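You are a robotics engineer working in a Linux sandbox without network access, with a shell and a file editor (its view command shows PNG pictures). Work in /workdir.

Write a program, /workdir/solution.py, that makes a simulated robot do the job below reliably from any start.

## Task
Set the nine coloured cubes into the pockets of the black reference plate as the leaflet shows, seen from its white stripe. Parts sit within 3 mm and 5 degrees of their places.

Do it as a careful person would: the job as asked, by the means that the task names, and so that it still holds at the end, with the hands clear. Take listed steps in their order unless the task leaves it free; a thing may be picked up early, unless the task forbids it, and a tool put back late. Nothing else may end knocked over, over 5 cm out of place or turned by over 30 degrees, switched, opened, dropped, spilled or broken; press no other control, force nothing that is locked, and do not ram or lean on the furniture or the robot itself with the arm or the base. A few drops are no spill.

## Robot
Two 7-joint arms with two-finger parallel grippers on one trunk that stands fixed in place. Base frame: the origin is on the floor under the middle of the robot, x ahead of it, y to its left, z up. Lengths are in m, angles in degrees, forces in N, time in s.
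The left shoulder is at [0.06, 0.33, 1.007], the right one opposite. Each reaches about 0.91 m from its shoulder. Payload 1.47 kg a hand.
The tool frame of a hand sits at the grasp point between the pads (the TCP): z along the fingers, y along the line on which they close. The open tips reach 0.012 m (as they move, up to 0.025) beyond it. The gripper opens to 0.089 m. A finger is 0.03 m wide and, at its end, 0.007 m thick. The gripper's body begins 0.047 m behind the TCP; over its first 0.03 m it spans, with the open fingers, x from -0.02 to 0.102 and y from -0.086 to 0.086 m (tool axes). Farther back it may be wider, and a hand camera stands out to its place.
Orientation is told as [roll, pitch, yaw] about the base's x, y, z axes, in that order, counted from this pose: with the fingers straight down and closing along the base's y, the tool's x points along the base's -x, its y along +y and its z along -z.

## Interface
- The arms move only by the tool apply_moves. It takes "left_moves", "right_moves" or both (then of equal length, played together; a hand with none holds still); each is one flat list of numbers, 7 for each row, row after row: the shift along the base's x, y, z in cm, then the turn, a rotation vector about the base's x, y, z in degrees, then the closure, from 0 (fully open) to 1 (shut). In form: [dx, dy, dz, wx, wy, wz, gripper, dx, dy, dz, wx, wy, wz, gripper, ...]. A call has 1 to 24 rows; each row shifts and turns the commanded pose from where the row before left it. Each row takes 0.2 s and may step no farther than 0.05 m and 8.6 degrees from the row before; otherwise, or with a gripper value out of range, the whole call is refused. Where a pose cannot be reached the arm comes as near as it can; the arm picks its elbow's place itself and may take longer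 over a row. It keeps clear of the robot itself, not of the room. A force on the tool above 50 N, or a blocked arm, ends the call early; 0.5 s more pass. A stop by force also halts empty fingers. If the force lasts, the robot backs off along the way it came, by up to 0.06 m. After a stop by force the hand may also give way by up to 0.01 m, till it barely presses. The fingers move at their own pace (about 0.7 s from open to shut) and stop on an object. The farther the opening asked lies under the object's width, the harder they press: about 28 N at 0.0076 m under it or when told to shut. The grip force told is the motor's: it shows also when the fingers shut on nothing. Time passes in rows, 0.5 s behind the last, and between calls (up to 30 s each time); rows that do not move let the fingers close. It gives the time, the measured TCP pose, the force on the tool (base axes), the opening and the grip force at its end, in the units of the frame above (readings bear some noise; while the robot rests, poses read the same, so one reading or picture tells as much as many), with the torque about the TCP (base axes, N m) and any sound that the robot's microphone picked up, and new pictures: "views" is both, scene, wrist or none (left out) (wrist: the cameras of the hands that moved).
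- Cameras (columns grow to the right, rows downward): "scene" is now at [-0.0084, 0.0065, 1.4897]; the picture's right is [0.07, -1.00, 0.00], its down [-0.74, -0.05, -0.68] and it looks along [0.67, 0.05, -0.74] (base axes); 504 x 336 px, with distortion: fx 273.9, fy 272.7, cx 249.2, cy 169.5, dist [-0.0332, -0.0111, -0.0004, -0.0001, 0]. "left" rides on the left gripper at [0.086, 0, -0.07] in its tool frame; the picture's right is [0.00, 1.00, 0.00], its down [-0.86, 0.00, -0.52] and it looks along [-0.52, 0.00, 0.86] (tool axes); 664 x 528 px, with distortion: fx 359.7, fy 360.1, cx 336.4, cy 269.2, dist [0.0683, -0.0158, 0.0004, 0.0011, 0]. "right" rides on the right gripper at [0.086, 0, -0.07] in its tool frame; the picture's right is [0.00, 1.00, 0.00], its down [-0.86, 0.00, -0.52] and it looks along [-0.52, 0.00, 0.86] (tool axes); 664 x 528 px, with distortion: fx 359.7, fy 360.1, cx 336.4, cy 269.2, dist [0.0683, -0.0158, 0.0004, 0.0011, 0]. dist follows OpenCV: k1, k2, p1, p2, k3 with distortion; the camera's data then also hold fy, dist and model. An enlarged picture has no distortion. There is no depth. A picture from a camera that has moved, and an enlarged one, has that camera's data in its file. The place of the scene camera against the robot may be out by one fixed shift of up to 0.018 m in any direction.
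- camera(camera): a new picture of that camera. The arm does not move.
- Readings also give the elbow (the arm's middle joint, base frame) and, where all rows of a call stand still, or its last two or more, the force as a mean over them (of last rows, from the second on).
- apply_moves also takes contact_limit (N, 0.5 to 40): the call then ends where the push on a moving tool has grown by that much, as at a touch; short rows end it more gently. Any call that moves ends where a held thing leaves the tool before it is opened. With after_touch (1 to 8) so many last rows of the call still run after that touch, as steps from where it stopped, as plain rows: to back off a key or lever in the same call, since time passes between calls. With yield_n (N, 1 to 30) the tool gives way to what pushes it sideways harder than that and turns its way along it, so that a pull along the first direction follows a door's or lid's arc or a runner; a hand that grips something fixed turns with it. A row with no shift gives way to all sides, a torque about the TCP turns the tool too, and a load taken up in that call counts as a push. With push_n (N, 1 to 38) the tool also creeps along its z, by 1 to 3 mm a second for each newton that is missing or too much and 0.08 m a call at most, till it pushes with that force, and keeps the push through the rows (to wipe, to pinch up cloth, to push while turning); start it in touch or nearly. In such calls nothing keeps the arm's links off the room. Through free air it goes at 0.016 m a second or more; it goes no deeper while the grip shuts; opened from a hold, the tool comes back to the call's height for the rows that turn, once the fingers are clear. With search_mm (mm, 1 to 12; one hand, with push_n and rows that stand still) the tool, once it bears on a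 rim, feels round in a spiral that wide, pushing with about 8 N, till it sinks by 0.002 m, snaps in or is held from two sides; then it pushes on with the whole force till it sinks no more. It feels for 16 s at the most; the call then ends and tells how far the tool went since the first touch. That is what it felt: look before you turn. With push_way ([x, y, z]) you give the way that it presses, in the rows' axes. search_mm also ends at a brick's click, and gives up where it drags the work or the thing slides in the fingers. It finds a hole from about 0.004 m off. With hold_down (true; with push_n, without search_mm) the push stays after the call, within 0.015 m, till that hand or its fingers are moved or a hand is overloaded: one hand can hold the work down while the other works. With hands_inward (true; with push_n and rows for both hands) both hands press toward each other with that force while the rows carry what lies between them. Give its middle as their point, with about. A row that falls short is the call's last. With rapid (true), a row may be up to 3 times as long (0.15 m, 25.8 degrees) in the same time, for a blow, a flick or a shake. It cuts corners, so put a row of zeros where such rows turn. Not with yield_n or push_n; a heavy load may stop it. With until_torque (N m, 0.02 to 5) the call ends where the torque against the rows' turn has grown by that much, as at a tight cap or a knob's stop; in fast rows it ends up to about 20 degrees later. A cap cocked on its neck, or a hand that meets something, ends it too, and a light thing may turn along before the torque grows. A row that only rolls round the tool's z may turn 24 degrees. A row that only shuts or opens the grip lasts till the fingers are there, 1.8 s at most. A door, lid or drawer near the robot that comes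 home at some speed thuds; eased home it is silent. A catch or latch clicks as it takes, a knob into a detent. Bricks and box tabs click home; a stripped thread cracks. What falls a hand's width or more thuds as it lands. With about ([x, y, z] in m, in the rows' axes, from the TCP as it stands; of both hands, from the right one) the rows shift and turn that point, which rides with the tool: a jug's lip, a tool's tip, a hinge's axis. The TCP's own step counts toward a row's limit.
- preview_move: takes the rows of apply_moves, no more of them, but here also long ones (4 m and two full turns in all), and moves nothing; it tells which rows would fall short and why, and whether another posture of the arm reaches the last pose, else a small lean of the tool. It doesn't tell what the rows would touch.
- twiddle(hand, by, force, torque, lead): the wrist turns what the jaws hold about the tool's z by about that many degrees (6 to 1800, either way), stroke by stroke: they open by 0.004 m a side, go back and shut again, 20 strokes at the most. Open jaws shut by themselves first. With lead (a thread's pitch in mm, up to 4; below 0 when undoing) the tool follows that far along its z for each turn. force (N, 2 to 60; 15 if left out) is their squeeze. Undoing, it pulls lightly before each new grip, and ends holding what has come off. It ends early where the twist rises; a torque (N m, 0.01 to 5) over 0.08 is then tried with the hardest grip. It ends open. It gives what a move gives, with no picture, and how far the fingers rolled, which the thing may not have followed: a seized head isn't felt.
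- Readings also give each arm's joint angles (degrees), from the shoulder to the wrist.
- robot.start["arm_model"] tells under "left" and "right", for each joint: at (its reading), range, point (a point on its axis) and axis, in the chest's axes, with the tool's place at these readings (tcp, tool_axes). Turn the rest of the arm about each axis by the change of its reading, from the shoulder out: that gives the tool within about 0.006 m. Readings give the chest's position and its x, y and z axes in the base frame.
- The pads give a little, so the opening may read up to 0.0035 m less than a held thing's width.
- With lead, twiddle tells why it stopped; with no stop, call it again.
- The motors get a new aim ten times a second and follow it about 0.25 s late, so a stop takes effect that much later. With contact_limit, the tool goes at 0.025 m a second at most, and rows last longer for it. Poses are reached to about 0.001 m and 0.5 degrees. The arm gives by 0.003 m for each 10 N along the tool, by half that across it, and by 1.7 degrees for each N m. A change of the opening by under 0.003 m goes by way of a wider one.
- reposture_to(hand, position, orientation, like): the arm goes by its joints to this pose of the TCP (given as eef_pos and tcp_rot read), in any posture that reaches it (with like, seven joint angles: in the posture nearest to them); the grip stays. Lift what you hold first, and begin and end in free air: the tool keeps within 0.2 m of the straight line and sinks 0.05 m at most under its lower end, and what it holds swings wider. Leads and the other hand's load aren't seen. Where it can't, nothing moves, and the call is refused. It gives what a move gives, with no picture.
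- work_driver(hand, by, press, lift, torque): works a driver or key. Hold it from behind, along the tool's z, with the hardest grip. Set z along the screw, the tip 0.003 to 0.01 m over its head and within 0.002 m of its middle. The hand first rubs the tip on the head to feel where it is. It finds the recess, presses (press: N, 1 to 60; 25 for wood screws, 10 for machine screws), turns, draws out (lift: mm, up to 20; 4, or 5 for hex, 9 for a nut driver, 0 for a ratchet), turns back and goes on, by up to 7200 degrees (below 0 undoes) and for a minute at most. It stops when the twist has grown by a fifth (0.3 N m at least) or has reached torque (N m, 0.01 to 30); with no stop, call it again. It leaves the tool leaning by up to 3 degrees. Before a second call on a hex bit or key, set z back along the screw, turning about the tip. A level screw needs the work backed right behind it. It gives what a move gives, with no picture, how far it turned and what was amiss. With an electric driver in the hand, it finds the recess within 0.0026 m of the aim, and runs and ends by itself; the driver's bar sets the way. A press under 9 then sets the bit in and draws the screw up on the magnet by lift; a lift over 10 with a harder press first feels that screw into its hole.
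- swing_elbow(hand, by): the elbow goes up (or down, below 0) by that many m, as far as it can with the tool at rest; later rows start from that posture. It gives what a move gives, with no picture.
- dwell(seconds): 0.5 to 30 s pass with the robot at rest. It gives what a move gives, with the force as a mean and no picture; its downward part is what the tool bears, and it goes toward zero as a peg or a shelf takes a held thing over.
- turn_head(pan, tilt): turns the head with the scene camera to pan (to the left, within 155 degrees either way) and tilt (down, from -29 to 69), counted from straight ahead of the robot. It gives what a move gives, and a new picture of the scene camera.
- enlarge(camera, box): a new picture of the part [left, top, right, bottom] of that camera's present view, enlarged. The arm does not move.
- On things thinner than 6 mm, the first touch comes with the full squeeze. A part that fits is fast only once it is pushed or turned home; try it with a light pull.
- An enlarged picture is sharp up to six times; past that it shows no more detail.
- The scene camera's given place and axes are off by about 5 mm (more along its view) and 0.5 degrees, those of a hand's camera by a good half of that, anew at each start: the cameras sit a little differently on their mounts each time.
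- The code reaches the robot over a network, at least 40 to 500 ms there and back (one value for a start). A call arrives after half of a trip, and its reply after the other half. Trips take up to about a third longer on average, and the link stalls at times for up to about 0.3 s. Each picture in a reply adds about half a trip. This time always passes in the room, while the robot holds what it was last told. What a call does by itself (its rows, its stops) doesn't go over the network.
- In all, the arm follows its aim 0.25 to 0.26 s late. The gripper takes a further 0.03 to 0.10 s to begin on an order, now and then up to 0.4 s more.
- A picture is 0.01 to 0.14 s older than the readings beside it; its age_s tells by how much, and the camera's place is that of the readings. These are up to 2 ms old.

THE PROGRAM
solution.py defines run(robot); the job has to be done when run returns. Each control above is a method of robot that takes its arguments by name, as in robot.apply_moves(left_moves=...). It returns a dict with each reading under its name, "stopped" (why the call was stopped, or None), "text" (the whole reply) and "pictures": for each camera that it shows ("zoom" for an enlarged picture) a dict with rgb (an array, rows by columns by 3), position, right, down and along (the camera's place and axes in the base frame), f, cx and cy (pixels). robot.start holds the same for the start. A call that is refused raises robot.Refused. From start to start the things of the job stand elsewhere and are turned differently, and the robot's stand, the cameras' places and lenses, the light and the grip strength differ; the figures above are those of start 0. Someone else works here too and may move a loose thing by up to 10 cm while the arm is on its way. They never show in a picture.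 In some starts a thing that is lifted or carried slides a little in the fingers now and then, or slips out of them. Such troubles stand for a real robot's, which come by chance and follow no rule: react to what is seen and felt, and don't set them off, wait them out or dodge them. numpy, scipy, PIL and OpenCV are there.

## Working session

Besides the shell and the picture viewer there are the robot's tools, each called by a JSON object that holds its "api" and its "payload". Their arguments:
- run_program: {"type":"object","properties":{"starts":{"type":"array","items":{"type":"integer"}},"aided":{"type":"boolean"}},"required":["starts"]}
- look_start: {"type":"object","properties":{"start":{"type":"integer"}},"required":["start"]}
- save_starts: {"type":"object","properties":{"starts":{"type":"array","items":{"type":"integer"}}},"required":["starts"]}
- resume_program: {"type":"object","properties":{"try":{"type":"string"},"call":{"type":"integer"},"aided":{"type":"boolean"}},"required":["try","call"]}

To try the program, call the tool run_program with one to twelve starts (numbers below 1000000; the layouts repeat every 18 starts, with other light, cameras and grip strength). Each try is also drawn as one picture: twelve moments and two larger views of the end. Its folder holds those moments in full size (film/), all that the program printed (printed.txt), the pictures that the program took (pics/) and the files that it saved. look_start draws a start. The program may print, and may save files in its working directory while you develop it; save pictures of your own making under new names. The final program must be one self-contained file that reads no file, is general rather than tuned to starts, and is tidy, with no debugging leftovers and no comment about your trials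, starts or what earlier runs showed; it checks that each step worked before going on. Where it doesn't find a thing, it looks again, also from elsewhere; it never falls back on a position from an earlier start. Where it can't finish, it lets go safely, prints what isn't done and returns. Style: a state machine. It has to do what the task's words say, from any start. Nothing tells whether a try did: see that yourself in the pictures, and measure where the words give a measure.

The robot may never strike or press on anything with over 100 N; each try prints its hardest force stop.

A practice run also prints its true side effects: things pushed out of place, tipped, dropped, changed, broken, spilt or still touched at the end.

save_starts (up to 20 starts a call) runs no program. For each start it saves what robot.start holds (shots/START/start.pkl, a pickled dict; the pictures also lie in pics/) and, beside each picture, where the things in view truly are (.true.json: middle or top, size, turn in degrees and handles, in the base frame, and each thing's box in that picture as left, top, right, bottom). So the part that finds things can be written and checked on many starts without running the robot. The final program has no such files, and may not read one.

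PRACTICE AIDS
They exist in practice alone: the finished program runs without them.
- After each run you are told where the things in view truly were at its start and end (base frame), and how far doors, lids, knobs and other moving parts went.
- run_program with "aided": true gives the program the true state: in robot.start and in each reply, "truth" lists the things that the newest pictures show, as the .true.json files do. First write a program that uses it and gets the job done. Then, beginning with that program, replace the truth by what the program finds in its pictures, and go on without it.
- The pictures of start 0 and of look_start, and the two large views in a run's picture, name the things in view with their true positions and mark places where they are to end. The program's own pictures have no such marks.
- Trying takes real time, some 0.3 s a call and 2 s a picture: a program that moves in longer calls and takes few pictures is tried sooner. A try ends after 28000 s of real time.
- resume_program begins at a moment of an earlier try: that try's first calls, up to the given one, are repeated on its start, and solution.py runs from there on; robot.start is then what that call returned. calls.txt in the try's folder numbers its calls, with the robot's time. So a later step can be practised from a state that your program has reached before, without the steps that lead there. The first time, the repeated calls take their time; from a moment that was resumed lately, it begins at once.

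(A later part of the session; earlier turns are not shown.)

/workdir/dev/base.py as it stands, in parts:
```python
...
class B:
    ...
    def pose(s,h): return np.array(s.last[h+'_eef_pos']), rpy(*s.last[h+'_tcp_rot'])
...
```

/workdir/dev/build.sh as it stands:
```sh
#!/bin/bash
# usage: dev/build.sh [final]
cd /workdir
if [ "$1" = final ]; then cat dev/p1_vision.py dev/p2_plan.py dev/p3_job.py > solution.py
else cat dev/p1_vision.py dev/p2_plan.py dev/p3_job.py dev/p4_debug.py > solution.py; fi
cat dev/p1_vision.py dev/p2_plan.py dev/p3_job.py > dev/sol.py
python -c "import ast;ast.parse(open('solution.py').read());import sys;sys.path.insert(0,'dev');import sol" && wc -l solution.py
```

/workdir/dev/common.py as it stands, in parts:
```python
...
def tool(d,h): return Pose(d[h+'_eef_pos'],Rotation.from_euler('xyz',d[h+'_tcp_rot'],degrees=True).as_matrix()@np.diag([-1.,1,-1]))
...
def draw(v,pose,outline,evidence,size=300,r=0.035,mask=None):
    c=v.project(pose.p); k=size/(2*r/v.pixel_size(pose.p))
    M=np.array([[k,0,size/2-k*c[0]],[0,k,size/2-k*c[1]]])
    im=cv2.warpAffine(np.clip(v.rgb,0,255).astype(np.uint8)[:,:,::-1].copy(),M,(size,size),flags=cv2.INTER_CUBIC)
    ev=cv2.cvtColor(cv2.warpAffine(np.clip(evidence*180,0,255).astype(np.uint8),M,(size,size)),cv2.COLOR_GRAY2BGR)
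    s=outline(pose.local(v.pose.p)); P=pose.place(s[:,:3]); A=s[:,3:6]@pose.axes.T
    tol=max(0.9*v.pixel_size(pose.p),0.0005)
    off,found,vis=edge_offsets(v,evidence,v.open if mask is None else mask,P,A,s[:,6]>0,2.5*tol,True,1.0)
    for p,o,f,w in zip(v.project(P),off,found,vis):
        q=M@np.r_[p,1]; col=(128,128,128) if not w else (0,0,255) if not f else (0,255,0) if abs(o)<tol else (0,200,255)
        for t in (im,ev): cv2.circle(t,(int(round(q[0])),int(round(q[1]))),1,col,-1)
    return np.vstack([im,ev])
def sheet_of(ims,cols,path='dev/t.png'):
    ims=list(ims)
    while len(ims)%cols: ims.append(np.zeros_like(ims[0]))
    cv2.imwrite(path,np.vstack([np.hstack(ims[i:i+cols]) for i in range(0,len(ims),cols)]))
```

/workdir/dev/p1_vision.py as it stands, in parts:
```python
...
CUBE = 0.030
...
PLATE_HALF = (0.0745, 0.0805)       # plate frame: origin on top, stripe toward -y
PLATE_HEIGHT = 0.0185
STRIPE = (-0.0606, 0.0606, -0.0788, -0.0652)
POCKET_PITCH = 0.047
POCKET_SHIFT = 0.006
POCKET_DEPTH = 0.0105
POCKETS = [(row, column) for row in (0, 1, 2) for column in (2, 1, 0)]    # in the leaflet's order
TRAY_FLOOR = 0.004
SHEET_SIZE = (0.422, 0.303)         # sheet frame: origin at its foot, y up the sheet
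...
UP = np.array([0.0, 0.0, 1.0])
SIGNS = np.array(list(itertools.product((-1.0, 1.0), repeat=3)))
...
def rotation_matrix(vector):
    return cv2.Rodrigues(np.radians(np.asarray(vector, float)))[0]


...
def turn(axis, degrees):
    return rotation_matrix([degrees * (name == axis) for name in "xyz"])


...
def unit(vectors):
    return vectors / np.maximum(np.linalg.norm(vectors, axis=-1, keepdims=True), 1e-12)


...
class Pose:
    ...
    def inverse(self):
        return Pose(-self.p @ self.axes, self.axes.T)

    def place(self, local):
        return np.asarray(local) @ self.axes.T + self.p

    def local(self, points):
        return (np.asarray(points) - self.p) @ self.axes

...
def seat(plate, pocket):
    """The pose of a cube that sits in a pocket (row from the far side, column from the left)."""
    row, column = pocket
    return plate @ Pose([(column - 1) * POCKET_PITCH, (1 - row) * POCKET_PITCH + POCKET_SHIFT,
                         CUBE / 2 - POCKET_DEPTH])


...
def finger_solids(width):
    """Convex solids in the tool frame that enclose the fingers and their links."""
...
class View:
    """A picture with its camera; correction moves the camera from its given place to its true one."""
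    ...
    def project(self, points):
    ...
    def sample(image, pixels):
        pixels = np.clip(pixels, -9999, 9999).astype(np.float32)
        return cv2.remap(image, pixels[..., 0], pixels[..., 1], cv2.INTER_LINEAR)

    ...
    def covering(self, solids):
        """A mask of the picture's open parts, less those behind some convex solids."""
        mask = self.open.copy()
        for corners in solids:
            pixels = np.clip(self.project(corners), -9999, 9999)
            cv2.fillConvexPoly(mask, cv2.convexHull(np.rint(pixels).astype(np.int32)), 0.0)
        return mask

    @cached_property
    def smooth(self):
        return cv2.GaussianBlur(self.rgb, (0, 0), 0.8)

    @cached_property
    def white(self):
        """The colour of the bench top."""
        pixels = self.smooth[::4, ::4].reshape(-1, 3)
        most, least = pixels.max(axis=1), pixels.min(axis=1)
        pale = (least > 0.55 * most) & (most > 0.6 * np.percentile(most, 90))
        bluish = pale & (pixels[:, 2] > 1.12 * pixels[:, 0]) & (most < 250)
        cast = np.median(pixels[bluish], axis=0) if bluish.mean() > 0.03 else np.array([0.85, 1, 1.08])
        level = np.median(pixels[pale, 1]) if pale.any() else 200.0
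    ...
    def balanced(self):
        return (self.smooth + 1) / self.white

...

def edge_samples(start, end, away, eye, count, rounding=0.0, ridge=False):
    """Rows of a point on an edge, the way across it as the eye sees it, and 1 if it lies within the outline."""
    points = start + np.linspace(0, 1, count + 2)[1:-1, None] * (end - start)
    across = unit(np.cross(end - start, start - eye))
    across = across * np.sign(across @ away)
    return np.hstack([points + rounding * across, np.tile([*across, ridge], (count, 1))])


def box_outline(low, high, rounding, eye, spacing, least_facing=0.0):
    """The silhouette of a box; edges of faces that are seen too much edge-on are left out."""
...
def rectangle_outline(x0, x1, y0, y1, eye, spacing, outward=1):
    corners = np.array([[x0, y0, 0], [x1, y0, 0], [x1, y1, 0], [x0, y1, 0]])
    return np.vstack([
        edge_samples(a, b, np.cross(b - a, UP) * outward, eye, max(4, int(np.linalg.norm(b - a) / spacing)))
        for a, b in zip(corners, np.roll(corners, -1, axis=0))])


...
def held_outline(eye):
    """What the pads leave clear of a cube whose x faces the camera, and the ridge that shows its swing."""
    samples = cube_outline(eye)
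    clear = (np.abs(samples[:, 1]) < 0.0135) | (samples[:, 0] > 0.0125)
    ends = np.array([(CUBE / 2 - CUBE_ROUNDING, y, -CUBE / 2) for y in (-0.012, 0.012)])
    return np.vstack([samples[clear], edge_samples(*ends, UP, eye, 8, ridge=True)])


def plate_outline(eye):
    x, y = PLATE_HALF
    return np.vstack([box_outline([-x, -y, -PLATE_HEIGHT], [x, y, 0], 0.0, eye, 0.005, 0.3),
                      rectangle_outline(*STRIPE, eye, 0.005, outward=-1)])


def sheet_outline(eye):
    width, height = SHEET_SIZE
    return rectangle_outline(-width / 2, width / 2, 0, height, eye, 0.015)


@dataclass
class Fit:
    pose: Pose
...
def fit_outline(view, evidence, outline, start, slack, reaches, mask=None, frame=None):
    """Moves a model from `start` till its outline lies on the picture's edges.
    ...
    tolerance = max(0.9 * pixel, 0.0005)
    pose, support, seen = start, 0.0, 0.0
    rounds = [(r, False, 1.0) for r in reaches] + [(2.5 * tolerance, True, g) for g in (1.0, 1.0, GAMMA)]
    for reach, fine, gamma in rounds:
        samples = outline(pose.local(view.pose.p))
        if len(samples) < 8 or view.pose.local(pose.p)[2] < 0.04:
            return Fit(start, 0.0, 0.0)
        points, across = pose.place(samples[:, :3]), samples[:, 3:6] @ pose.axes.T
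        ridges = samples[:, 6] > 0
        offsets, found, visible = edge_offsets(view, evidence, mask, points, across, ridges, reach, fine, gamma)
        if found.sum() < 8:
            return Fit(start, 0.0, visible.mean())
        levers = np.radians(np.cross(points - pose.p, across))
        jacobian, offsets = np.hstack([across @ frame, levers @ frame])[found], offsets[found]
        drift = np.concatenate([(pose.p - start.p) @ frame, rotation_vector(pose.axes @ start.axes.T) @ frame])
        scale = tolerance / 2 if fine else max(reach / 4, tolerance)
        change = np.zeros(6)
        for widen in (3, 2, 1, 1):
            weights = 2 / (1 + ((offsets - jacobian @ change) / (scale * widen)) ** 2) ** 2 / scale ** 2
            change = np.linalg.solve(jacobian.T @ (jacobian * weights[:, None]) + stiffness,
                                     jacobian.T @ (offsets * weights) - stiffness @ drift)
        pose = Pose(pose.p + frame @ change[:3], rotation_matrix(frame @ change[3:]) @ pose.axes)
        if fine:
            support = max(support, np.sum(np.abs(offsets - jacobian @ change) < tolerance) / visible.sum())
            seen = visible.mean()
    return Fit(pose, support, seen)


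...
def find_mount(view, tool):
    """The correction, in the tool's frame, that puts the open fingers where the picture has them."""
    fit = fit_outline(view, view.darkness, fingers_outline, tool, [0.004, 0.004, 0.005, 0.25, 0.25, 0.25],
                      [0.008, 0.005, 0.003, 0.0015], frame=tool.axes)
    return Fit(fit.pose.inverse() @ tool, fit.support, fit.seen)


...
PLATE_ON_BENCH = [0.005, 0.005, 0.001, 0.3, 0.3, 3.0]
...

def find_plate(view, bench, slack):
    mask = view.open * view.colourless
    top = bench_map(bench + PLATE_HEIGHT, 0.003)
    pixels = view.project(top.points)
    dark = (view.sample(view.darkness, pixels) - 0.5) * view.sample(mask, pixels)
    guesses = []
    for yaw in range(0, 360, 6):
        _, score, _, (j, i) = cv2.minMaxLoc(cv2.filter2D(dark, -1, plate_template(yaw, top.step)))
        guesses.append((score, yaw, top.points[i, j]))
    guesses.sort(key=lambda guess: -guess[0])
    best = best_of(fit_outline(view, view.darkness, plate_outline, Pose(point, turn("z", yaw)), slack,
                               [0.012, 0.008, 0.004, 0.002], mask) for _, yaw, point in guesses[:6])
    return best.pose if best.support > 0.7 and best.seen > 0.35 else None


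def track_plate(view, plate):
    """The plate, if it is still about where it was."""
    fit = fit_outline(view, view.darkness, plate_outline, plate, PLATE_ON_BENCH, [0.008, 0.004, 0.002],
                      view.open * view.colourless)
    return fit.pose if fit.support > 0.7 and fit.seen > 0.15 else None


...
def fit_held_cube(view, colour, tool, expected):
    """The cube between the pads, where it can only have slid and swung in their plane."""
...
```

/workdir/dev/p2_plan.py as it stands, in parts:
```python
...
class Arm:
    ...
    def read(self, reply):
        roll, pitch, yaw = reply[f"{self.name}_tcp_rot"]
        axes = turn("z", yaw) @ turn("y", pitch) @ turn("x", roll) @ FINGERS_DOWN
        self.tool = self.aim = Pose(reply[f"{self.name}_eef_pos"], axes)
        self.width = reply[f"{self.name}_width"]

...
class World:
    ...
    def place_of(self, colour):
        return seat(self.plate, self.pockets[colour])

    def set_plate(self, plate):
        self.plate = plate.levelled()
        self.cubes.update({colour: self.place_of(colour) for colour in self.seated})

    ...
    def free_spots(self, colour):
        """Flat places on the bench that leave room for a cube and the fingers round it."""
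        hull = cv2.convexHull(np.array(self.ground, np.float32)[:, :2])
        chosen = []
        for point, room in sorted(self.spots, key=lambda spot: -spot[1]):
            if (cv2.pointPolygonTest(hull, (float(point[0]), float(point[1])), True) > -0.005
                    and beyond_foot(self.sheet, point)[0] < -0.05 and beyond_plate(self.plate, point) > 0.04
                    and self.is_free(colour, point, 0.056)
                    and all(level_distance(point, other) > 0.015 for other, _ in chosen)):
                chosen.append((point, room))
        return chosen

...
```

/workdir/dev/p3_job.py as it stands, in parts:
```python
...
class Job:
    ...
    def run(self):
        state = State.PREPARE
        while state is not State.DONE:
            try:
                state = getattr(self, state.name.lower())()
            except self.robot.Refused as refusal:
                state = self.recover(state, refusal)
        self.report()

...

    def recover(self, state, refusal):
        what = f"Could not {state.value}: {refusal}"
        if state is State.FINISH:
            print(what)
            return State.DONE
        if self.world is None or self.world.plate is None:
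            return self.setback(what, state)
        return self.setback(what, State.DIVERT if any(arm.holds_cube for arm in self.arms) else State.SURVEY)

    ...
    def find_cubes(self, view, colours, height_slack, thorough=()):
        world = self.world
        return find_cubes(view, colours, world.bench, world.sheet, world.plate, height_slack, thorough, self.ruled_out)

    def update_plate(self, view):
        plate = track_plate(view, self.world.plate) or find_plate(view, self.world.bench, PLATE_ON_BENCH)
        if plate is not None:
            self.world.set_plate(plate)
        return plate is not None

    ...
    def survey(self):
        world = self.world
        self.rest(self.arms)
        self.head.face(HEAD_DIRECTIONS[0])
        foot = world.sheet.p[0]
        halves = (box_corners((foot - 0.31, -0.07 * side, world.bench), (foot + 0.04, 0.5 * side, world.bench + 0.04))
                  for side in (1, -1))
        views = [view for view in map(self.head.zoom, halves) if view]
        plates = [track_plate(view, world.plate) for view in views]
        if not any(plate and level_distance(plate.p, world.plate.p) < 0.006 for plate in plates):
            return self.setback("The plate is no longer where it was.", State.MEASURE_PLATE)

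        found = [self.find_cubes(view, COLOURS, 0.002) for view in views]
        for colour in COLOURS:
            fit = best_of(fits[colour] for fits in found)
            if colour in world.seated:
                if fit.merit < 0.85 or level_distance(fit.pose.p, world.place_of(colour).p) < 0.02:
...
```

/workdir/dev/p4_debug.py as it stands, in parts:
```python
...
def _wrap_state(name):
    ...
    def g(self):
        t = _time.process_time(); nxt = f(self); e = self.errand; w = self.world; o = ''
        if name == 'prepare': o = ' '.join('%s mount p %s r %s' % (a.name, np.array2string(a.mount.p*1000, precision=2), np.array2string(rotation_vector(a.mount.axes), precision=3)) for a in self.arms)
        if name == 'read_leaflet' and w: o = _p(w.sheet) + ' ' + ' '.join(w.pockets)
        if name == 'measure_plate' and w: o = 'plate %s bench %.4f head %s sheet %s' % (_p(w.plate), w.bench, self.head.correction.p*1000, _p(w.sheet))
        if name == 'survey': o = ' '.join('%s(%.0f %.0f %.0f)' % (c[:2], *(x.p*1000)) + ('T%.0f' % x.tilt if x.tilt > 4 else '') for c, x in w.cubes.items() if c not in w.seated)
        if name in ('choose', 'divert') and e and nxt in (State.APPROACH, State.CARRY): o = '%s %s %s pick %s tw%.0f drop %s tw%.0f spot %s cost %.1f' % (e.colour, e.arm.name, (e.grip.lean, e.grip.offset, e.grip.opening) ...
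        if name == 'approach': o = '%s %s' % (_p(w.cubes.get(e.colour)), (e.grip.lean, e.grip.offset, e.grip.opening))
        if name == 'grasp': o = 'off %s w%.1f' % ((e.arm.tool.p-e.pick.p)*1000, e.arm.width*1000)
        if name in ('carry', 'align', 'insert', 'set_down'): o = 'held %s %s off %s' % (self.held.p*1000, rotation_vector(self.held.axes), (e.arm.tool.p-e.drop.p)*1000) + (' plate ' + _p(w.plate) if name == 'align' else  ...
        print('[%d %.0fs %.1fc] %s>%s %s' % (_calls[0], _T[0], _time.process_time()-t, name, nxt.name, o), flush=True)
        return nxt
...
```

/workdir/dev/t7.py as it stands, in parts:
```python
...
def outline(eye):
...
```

View /workdir/runs/007_start1/film.png

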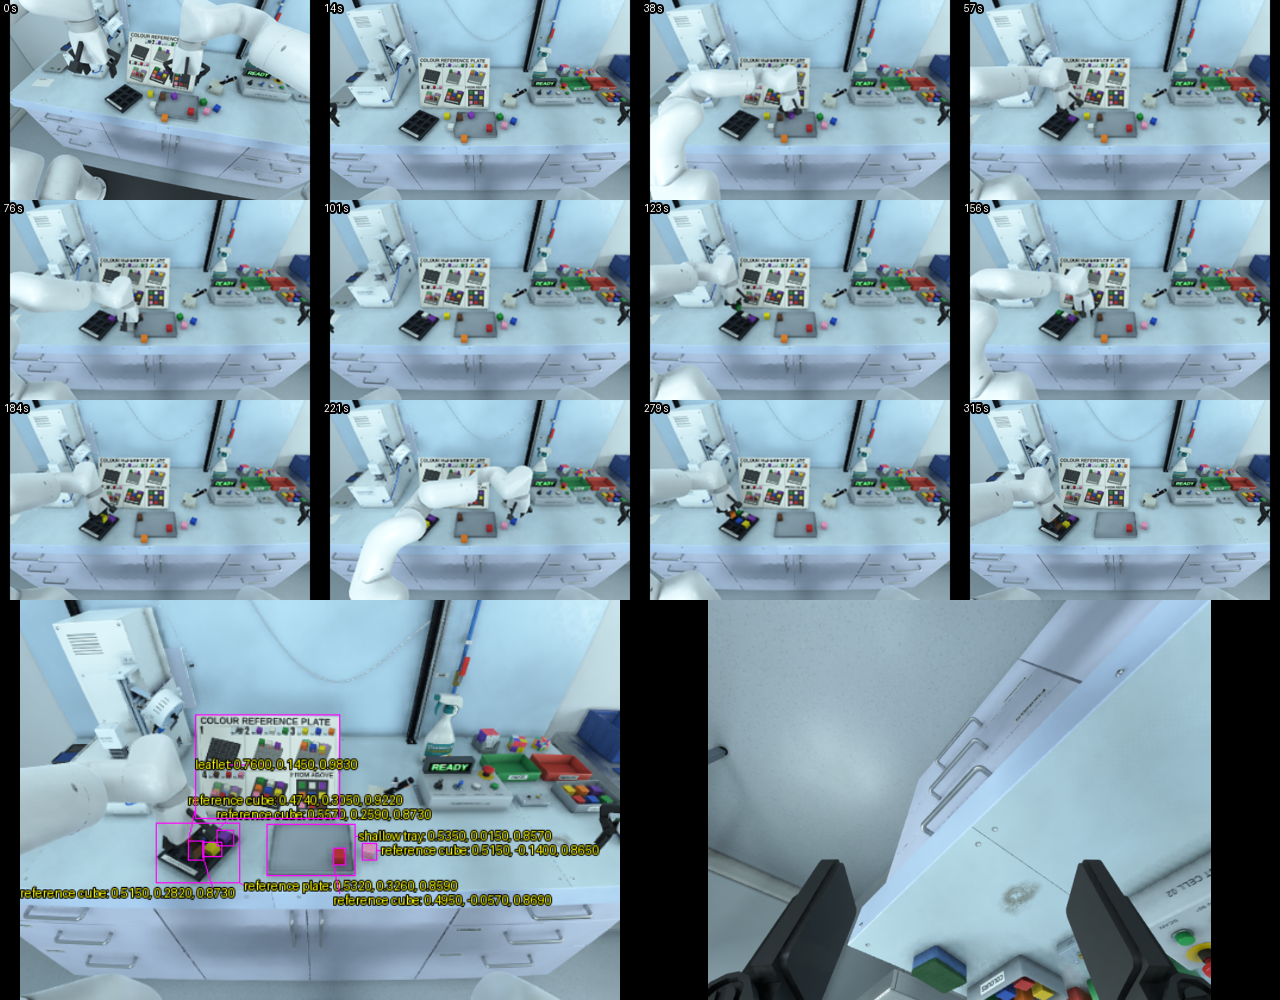

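```bash
cd /workdir && ls runs/007_start1/pics/*.png | xargs -n1 basename | tr '\n' ' '; sed -n 108,122p runs/007_start1/calls.txt | cut -c1-150; cat runs/007_start1/pics/231_left.json; cat dev/tile.py
```

```text
000_left.png 000_right.png 000_scene.png 004_left.png 008_right.png 009_scene.png 010_zoom.png 011_zoom.png 012_zoom.png 015_left.png 018_zoom.png 020_zoom.png 026_left.png 034_left.png 037_left.png 040_left.png 045_left.png 049_zoom.png 050_zoom.png 056_left.png 064_left.png 067_left.png 070_left.png 075_left.png 079_zoom.png 080_zoom.png 086_left.png 094_left.png 097_left.png 099_left.png 102_left.png 106_left.png 110_zoom.png 111_zoom.png 117_left.png 127_zoom.png 128_zoom.png 132_left.png 140_left.png 143_left.png 146_left.png 150_left.png 152_left.png 157_left.png 160_zoom.png 161_zoom.png 167_left.png 174_left.png 177_left.png 179_left.png 181_left.png 183_left.png 188_left.png 191_zoom.png 192_zoom.png 198_left.png 204_left.png 208_left.png 210_left.png 214_left.png 218_zoom.png 219_zoom.png 224_left.png 231_left.png 108 172.4 s camera
109 174.2 s apply_moves
110 177.2 s apply_moves
111 178.6 s apply_moves
112 180.8 s apply_moves
113 183.7 s apply_moves
114 184.0 s camera
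115 185.7 s apply_moves
116 187.9 s apply_moves
117 188.3 s camera
118 190.8 s apply_moves
119 192.1 s apply_moves
120 192.4 s camera
121 194.1 s apply_moves
122 196.3 s apply_moves
{"position": [0.4329, 0.2269, 1.0224], "right": [-0.8858, 0.4641, 0.0038], "down": [0.3975, 0.7544, 0.5224], "along": [0.2397, 0.4642, -0.8527], "f": 359.7, "cx": 336.4, "cy": 269.2, "fy": 360.1, "dist": [0.0683, -0.0158, 0.0004, 0.0011, 0], "model": "radial", "age_s": 0.031}import sys, cv2, numpy as np
out=sys.argv[1]; cols=int(sys.argv[2]); w=int(sys.argv[3]); fs=sys.argv[4:]
ims=[]
for f in fs:
    im=cv2.imread(f); h=int(w*528/664); s=min(w/im.shape[1],h/im.shape[0])
    im=cv2.resize(im,None,fx=s,fy=s,interpolation=cv2.INTER_AREA if s<1 else cv2.INTER_CUBIC)
    c=np.zeros((h,w,3),np.uint8); c[:min(h,im.shape[0]),:min(w,im.shape[1])]=im[:h,:w]
    cv2.putText(c,'/'.join(f.split('/')[-3:]).replace('/pics','')[:-4][-32:],(3,14),0,0.45,(0,255,255),1)
    ims.append(c)
while len(ims)%cols: ims.append(np.zeros_like(ims[0]))
cv2.imwrite(out,np.vstack([np.hstack(ims[i:i+cols]) for i in range(0,len(ims),cols)]))
```

View /workdir/runs/007_start1/pics/231_left.png

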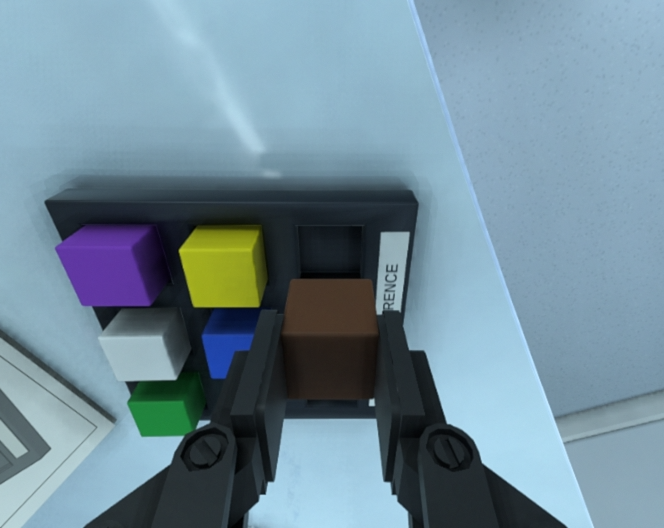

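```bash
cd /workdir && cat >> dev/common.py <<'EOF'
import json,re,glob
CAM=Pose([0.086,0,-0.07],np.array([[0,1,0],[-0.856,0,-0.517],[-0.517,0,0.856]]).T)
def load(path):
    d=json.load(open(path[:-4]+'.json')); d['rgb']=cv2.imread(path)[:,:,::-1]; return d
def mounts(run):
    l=[x for x in open(run+'/printed.txt') if 'mount' in x][0]
    out={}
    for n,p,r in re.findall(r'(\w+) mount p \[(.*?)\] r \[(.*?)\]',l):
        out[n]=Pose(np.array(p.split(),float)/1000,rotation_matrix(np.array(r.split(),float)))
    return out
def runview(run,name,width=0.030):
    d=load(f'{run}/pics/{name}.png'); h=name.split('_')[1]
    T=View(d,Pose()).pose@CAM.inverse()
    v=View(d,T@mounts(run)[h]@T.inverse()); v.open=v.covering(T.place(s) for s in finger_solids(width))
    return v,T
EOF
cat > dev/t9.py <<'EOF'
from common import *
run='runs/007_start1'
plate=Pose([0.5316,0.3258,0.8687],turn('z',-117.6))
ims=[]
for name,col in (('231_left','brown'),('143_left','yellow'),('140_left','yellow'),('150_left','yellow')):
    v,T=runview(run,name)
    f=fit_held_cube(v,col,T,Pose([0,0,0.026]))
    v.open=v.covering([f.pose.place(SIGNS*(CUBE/2+0.001))])
    mask=v.open*v.colourless
    fit=fit_outline(v,v.darkness,plate_outline,plate,PLATE_ON_BENCH,[0.008,0.004,0.002],mask)
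    print(name,T.p*1000,T.yaw,fit.support,fit.seen,fit.pose.p*1000,fit.pose.yaw,v.white)
    ims.append(draw(v,fit.pose,plate_outline,v.darkness*(0.3+0.7*mask),size=450,r=0.13,mask=mask))
sheet_of(ims,4)
EOF
python dev/t9.py
```

```text
231_left [472.8 303.6 952.9] 62.34641939150748 0.7065217391304348 0.5082872928176796 [532.4 326.3 867.8] -117.6674759764558 [142.5 176.2 194.4]
143_left [514.6 280.7 913.6] 62.706674953485575 0.6846846846846847 0.6032608695652174 [531.6 325.6 868.7] -117.62613157357843 [146.5 182.3 200.6]
140_left [514.9 283.2 954. ] 62.20820024582342 1.0 0.6643835616438356 [531.8 325.8 868.5] -117.58710235958242 [159.1 196.8 215.7]
150_left [515.7 280.9 914.7] 62.69634440884729 0.7876106194690266 0.6141304347826086 [532.1 326.6 868.6] -117.48989790061094 [140.1 174.5 192. ]
```

View /workdir/dev/t.png

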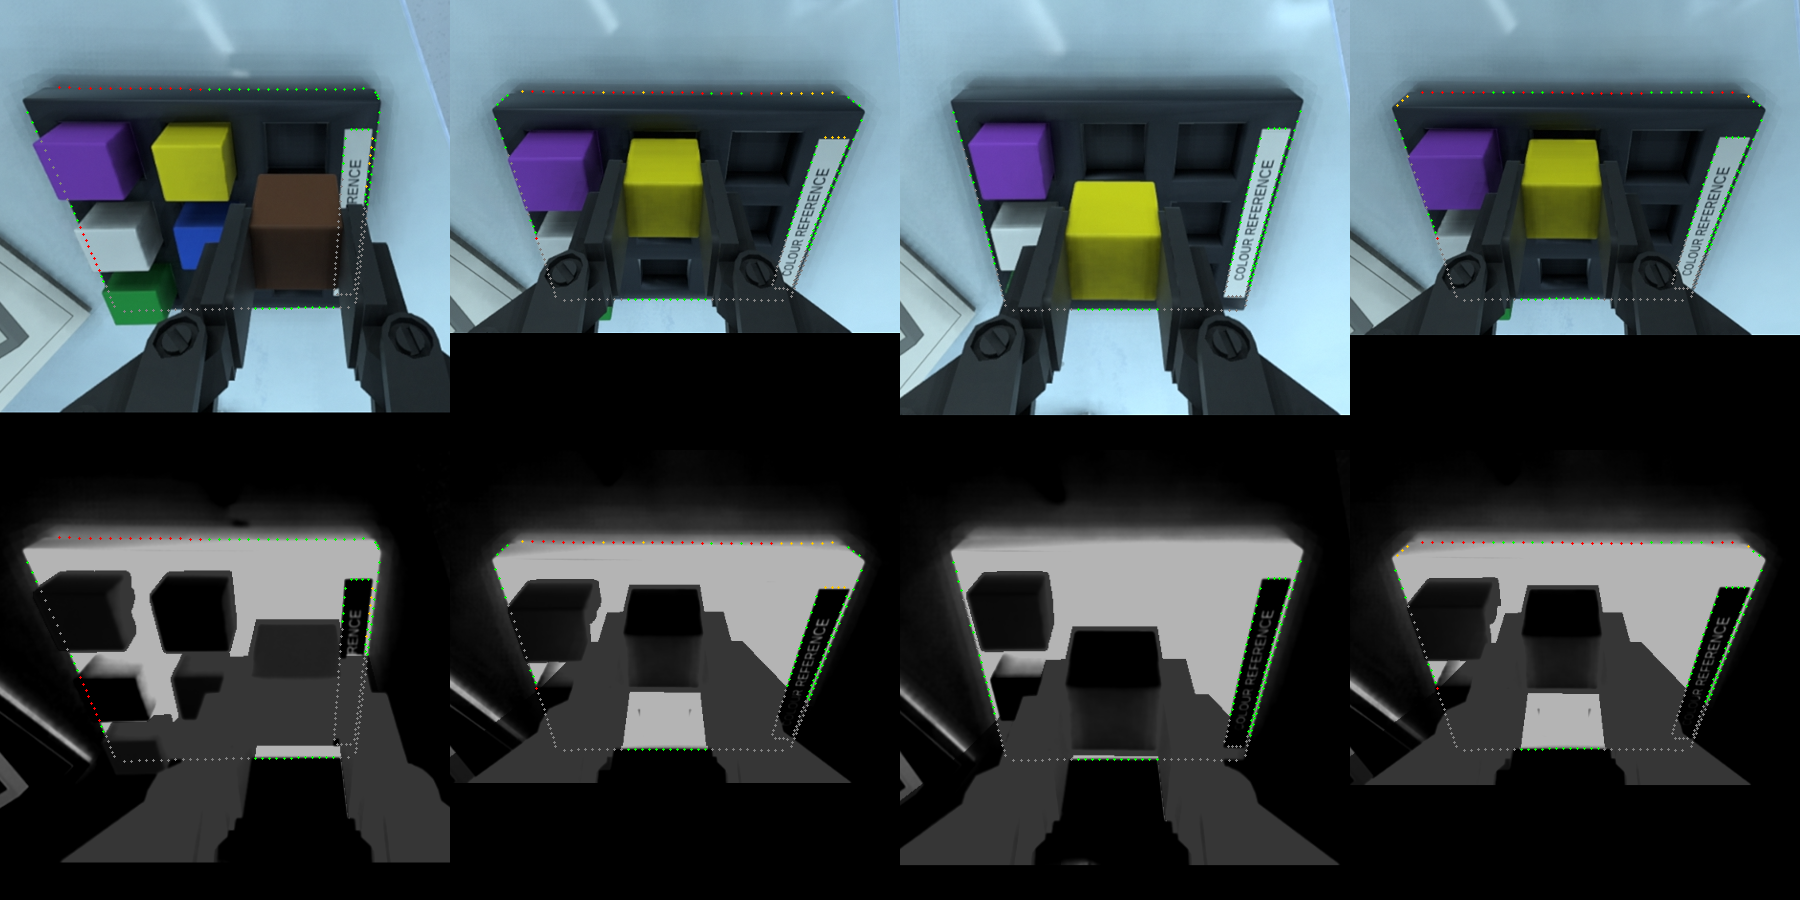

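```bash
cd /workdir && cat > dev/t10.py <<'EOF'
from common import *
run='runs/007_start1'
plate=Pose([0.5316,0.3258,0.8687],turn('z',-117.6))
ims=[]
for name in ('015_left','037_left','067_left','143_left','210_left','231_left'):
    v,T=runview(run,name)
    step=0.0005
    x,y=np.meshgrid(np.arange(-0.09,0.09,step),np.arange(0.095,-0.095,-step))
    px=v.project(plate.place(np.stack([x,y,0*x],-1)))
    im=v.sample(v.balanced,px)
    im=np.clip((np.log(np.maximum(im,1e-3))-np.log(0.06))/np.log(0.45/0.06),0,1)*255
    im=np.ascontiguousarray(im[:,:,::-1].astype(np.uint8))
    for r in range(3):
        for c in range(3):
            for sx in (-1,1):
                for sy in (-1,1):
                    q=((c-1)*POCKET_PITCH+sx*0.016+0.09)/step,(0.095-((1-r)*POCKET_PITCH+POCKET_SHIFT+sy*0.016))/step
                    cv2.circle(im,(int(round(q[0])),int(round(q[1]))),1,(0,0,255),-1)
    ims.append(cv2.resize(im,None,fx=1.5,fy=1.5))
sheet_of(ims,3)
EOF
python dev/t10.py
```

```text
(no output)
```

View /workdir/dev/t.png

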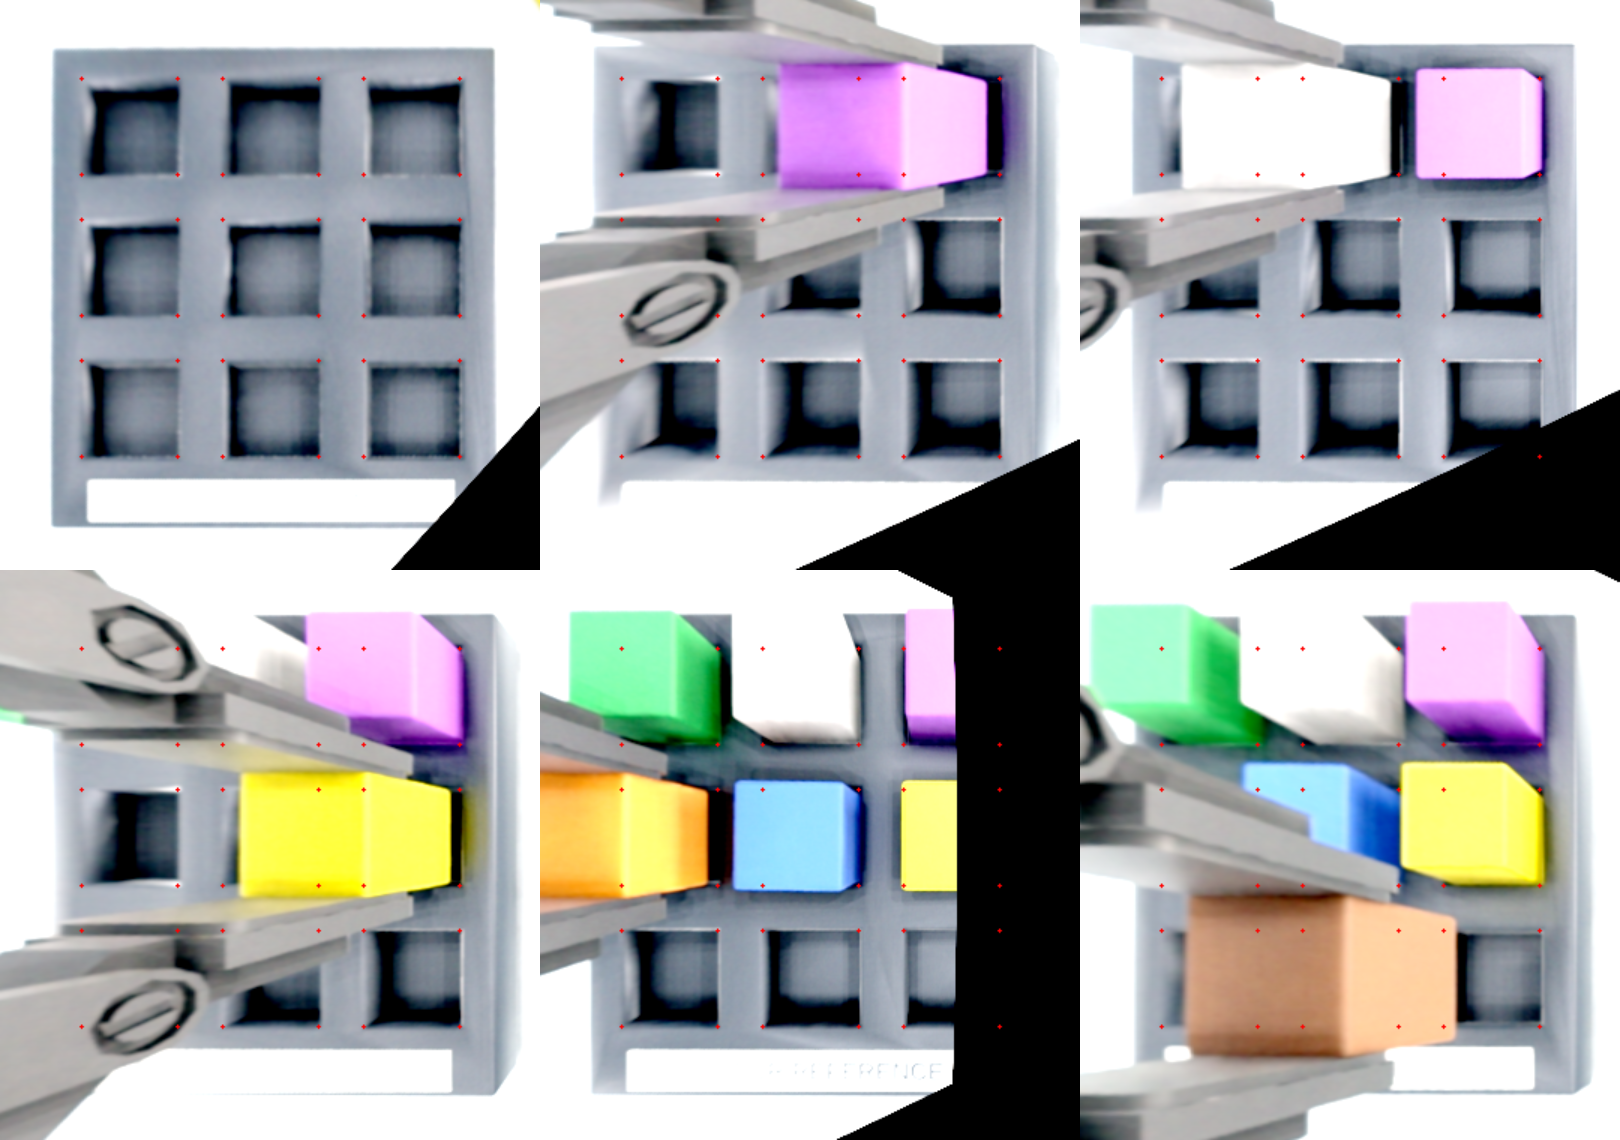

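```bash
cd /workdir && python - <<'EOF'
import re
s=open('dev/p1_vision.py').read()
s=s.replace('''POCKET_DEPTH = 0.0105
''','''POCKET_DEPTH = 0.0105
POCKET_WIDTH = 0.032
''')
s=s.replace('''    @cached_property
    def darkness(self):
        return np.clip(-np.log(self.balanced.max(axis=2)) / np.log(3.0), 0, 1).astype(np.float32)
''','''    @cached_property
    def darkness(self):
        """0 on the bench top, 1 at a third of its brightness."""
        return np.maximum(-np.log(self.balanced.max(axis=2)) / np.log(3.0), 0).astype(np.float32)
''')
s=s.replace('''def edge_samples(start, end, away, eye, count, rounding=0.0, ridge=False):
    """Rows of a point on an edge, the way across it as the eye sees it, and 1 if it lies within the outline."""
''','''BORDER, RIDGE, FAINT = range(3)     # an edge lies round a thing, or within it, or may not show at all


def edge_samples(start, end, away, eye, count, rounding=0.0, kind=BORDER):
    """Rows of a point on an edge, the way across it as the eye sees it, and its kind."""
''')
s=s.replace("np.tile([*across, ridge], (count, 1))","np.tile([*across, kind], (count, 1))")
s=s.replace("UP, eye, 8, ridge=True)","UP, eye, 8, kind=RIDGE)")
s=s.replace('''def plate_outline(eye):
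    x, y = PLATE_HALF
    return np.vstack([box_outline([-x, -y, -PLATE_HEIGHT], [x, y, 0], 0.0, eye, 0.005, 0.3),
                      rectangle_outline(*STRIPE, eye, 0.005, outward=-1)])
''','''def plate_outline(eye):
    """The edges that hide what lies behind them; those at the plate's foot are lost in its shadow."""
    x, y = PLATE_HALF
    border = box_outline([-x, -y, -PLATE_HEIGHT], [x, y, 0], 0.0, eye, 0.005, 0.3)
    border[border[:, 2] < -0.001, 6] = FAINT
    rims = []
    for pocket, away in itertools.product(POCKETS, np.array([(1, 0, 0), (-1, 0, 0), (0, 1, 0), (0, -1, 0)])):
        middle = seat(Pose(), pocket).p * (1, 1, 0) + away * POCKET_WIDTH / 2
        if unit(eye - middle) @ away > 0:
            half = np.cross(UP, away) * POCKET_WIDTH / 2
            rims.append(edge_samples(middle - half, middle + half, away, eye, 4, kind=FAINT))
    return np.vstack([border, rectangle_outline(*STRIPE, eye, 0.005, outward=-1)] + rims)
''')
s=s.replace('''        ridges = samples[:, 6] > 0
''','''        ridges, sure = samples[:, 6] == RIDGE, samples[:, 6] != FAINT
''')
s=s.replace('''            support = max(support, np.sum(np.abs(offsets - jacobian @ change) < tolerance) / visible.sum())
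            seen = visible.mean()
''','''            on_edge = np.abs(offsets - jacobian @ change) < tolerance
            support = max(support, np.sum(on_edge & sure[found]) / max(np.sum(visible & sure), 1))
            seen = visible[sure].mean()
''')
s=s.replace('''    fit = fit_outline(view, view.darkness, fingers_outline, tool, [0.004, 0.004, 0.005, 0.25, 0.25, 0.25],
                      [0.008, 0.005, 0.003, 0.0015], frame=tool.axes)''','''    fit = fit_outline(view, np.minimum(view.darkness, 1), fingers_outline, tool,
                      [0.004, 0.004, 0.005, 0.25, 0.25, 0.25], [0.008, 0.005, 0.003, 0.0015], frame=tool.axes)''')
s=s.replace("dark = (view.sample(view.darkness, pixels) - 0.5) * view.sample(mask, pixels)","dark = (np.minimum(view.sample(view.darkness, pixels), 1) - 0.5) * view.sample(mask, pixels)")
open('dev/p1_vision.py','w').write(s)
EOF
sed -i 's/s\[:,6\]>0/s[:,6]==1/' dev/common.py
cat > dev/t9.py <<'EOF'
from common import *
import p1_vision as V
run='runs/007_start1'
plate=Pose([0.5316,0.3258,0.8687],turn('z',-117.6))
order='purple white green yellow blue orange brown'.split()
names={'purple':['034','037','040'],'white':['064','067','070'],'green':['094','097','099','102'],'yellow':['140','143','146','150','152'],'blue':['174','177','179','181','183'],'orange':['204','208','210'],'brown':['231']}
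base=plate_outline
def nofoot(eye):
    s=base(eye); return s[s[:,2]>-0.001]
def norims(eye):
    s=base(eye); return s[(s[:,2]<-0.001)|(s[:,6]==0)]
ims=[]
for k,col in enumerate(order):
  for name in names[col]:
    v,T=runview(run,name+'_left')
    f=fit_held_cube(v,col,T,Pose([0,0,0.026]))
    v.open=v.covering([f.pose.place(SIGNS*(CUBE/2+0.001))])
    v.open=v.covering([seat(plate,p).place(SIGNS*(CUBE/2+0.001)) for p in POCKETS[:k]])
    mask=v.open*v.colourless
    o=name
    for out in (norims,base,nofoot):
        fit=fit_outline(v,v.darkness,out,plate,PLATE_ON_BENCH,[0.008,0.004,0.002],mask)
        o+=' | %.2f %.2f %s %.2f'%(fit.support,fit.seen,plate.local(fit.pose.p)*1000,fit.pose.yaw)
    print(o)
    if name in('231','143','210','099'): ims.append(draw(v,fit.pose,base,v.darkness/2*(0.3+0.7*mask),size=450,r=0.13,mask=mask))
sheet_of(ims,4)
EOF
python dev/t9.py
```

```text
034 | 0.95 0.75 [-0.2  0.  -0.1] -117.38 | 0.95 0.75 [ 0.5 -0.   0.2] -117.59 | 0.95 0.75 [0.6 0.  0.2] -117.58
037 | 0.78 0.53 [ 0.6 -0.5  0.3] -117.25 | 0.80 0.52 [ 0.8 -0.1  0.3] -117.51 | 0.80 0.52 [ 0.9 -0.   0.4] -117.56
040 | 0.73 0.54 [0.1 0.2 0.4] -117.60 | 0.79 0.53 [ 0.7 -0.   0.4] -117.49 | 0.79 0.53 [ 0.7 -0.   0.4] -117.50
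064 | 0.95 0.71 [ 0.9 -0.2  0.6] -117.60 | 0.96 0.71 [ 0.7 -0.1  0.5] -117.58 | 0.96 0.71 [ 0.7 -0.1  0.5] -117.58
067 | 0.93 0.51 [0.9 0.  0.8] -117.67 | 0.92 0.51 [ 0.6 -0.   0.6] -117.53 | 0.92 0.51 [ 0.6 -0.   0.6] -117.53
070 | 0.93 0.51 [0.9 0.  1. ] -117.68 | 0.92 0.51 [0.7 0.  0.8] -117.56 | 0.92 0.51 [0.7 0.  0.8] -117.56
094 | 1.00 0.45 [ 1.1 -0.   0.6] -117.59 | 1.00 0.45 [ 1.  -0.   0.6] -117.57 | 1.00 0.45 [ 1.  -0.   0.6] -117.57
097 | 0.92 0.28 [ 1.4 -0.1  1.1] -117.59 | 0.90 0.28 [0.9 0.1 0.7] -117.57 | 0.90 0.28 [0.9 0.1 0.7] -117.57
099 | 0.90 0.28 [1.4 0.1 0.9] -117.61 | 0.98 0.29 [0.8 0.2 0.5] -117.55 | 0.98 0.29 [0.8 0.2 0.5] -117.55
102 | 0.90 0.28 [1.3 0.1 0.9] -117.55 | 0.92 0.28 [0.8 0.2 0.6] -117.56 | 0.92 0.28 [0.8 0.2 0.6] -117.56
140 | 1.00 0.61 [-0.1  0.2 -0.3] -117.56 | 1.00 0.62 [ 0.3  0.2 -0.2] -117.65 | 1.00 0.62 [ 0.3  0.2 -0.2] -117.65
143 | 1.00 0.49 [-0.9 -0.1 -0.3] -117.43 | 1.00 0.49 [-1.  -0.2 -0.3] -117.45 | 0.94 0.49 [ 0.2 -0.1 -0.1] -117.60
146 | 1.00 0.59 [-0.8  0.  -0.7] -117.44 | 1.00 0.59 [-0.8 -0.2 -0.8] -117.45 | 1.00 0.59 [ 0.4  0.3 -0.3] -117.68
150 | 1.00 0.49 [-1.1  0.2 -0.2] -117.50 | 1.00 0.49 [-1.  -0.  -0.2] -117.49 | 0.94 0.49 [0.2 0.1 0.1] -117.62
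152 | 1.00 0.50 [-1.3 -0.  -0.3] -117.46 | 1.00 0.49 [-1.3 -0.2 -0.4] -117.43 | 0.95 0.50 [-0.1  0.1 -0.1] -117.67
174 | 0.96 0.69 [-0.3 -0.2 -0.3] -117.50 | 0.96 0.69 [-0.  -0.3 -0.2] -117.55 | 0.96 0.69 [-0.  -0.3 -0.2] -117.55
177 | 0.96 0.61 [-0.4 -0.6  0.3] -117.59 | 0.91 0.61 [ 0.5 -0.3  0.4] -117.65 | 0.91 0.61 [ 0.5 -0.3  0.4] -117.65
179 | 0.96 0.62 [-0.3 -0.   0.8] -117.91 | 0.91 0.62 [ 0.3 -0.   0.4] -117.66 | 0.91 0.62 [ 0.3 -0.   0.4] -117.66
181 | 0.97 0.62 [-0.7 -0.5  0.2] -117.57 | 0.91 0.61 [ 0.4 -0.2  0.4] -117.66 | 0.91 0.61 [ 0.4 -0.2  0.4] -117.66
183 | 0.96 0.62 [-0.7 -0.1  0.2] -117.56 | 0.91 0.62 [0.4 0.1 0.3] -117.63 | 0.91 0.62 [0.4 0.1 0.3] -117.63
204 | 1.00 0.59 [ 0.9  0.1 -0.1] -117.62 | 0.99 0.57 [ 0.6 -0.1 -0.1] -117.57 | 0.99 0.57 [ 0.6 -0.1 -0.1] -117.57
208 | 0.95 0.46 [ 0.3 -0.3  0.4] -117.61 | 0.95 0.46 [ 0.4 -0.2  0.4] -117.60 | 0.95 0.46 [ 0.4 -0.2  0.4] -117.60
210 | 1.00 0.46 [ 0. -0.  0.] -117.60 | 1.00 0.46 [0.2 0.  0.1] -117.62 | 1.00 0.46 [0.2 0.  0.1] -117.62
231 | 0.91 0.32 [-0.8  0.6 -1. ] -117.63 | 0.98 0.32 [-0.8  0.6 -1. ] -117.63 | 1.00 0.33 [ 0.3  1.  -0.6] -117.79
```

```bash
cd /workdir && python - <<'EOF'
s=open('dev/p1_vision.py').read()
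old=s[s.index('def plate_outline(eye):'):s.index('def sheet_outline(eye):')]
new='''def plate_outline(eye):
    """From close by, the plate's foot is lost in its shadow, but the near rims of the pockets show."""
    x, y = PLATE_HALF
    border = box_outline([-x, -y, -PLATE_HEIGHT], [x, y, 0], 0.0, eye, 0.005, 0.3)
    marks = [rectangle_outline(*STRIPE, eye, 0.005, outward=-1)]
    if np.linalg.norm(eye) < 0.4:
        border = border[border[:, 2] > -0.001]
        for pocket, away in itertools.product(POCKETS, np.array([(1, 0, 0), (-1, 0, 0), (0, 1, 0), (0, -1, 0)])):
            middle = seat(Pose(), pocket).p * (1, 1, 0) + away * POCKET_WIDTH / 2
            if (eye - middle) @ away > 0:
                half = np.cross(UP, away) * POCKET_WIDTH / 2
                marks.append(edge_samples(middle - half, middle + half, away, eye, 4, kind=FAINT))
    return np.vstack([border] + marks)


'''
s=s.replace(old,new)
s=s.replace('''def find_plate(view, bench, slack):
    mask = view.open * view.colourless
''','''def clear_of_cubes(view, cubes):
    return view.covering(cube.place(SIGNS * (CUBE / 2 + 0.001)) for cube in cubes) * view.colourless


def find_plate(view, bench, slack):
    mask = clear_of_cubes(view, [])
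''')
s=s.replace('''def track_plate(view, plate):''','''def track_plate(view, plate, cubes):''')
s=s.replace('''                      view.open * view.colourless)
    return fit.pose if''','''                      clear_of_cubes(view, cubes))
    return fit.pose if''')
open('dev/p1_vision.py','w').write(s)

s=open('dev/p2_plan.py').read()
s=s.replace("hull = cv2.convexHull(np.array(self.ground, np.float32)[:, :2])","hull = cv2.convexHull(np.array([point[:2] for point in self.ground], np.float32))")
s=s.replace('''    def set_plate(self, plate):
''','''    def seated_cubes(self):
        return [self.place_of(colour) for colour in self.seated]

    def set_plate(self, plate):
''')
open('dev/p2_plan.py','w').write(s)

s=open('dev/p3_job.py').read()
s=s.replace('''        plate = track_plate(view, self.world.plate) or find_plate(view, self.world.bench, PLATE_ON_BENCH)
        if plate is not None:
            self.world.set_plate(plate)
''','''        world = self.world
        plate = track_plate(view, world.plate, world.seated_cubes()) or find_plate(view, world.bench, PLATE_ON_BENCH)
        if plate is not None:
            world.set_plate(plate)
''')
s=s.replace("plates = [track_plate(view, world.plate) for view in views]","plates = [track_plate(view, world.plate, world.seated_cubes()) for view in views]")
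s=s.replace('''            except self.robot.Refused as refusal:
                state = self.recover(state, refusal)
''','''            except Exception as error:
                state = self.recover(state, error)
''')
s=s.replace('''    def recover(self, state, refusal):
        what = f"Could not {state.value}: {refusal}"
''','''    def recover(self, state, error):
        what = f"Could not {state.value}: {error}"
''')
open('dev/p3_job.py','w').write(s)

s=open('dev/p4_debug.py').read()
s=s.replace("t = _time.process_time(); nxt = f(self); e = self.errand","""t = _time.process_time()
        try: nxt = f(self)
        except Exception:
            import traceback; print('EXC', traceback.format_exc()); raise
        e = self.errand""")
open('dev/p4_debug.py','w').write(s)
EOF
dev/build.sh
```

```text
1576 solution.py
```

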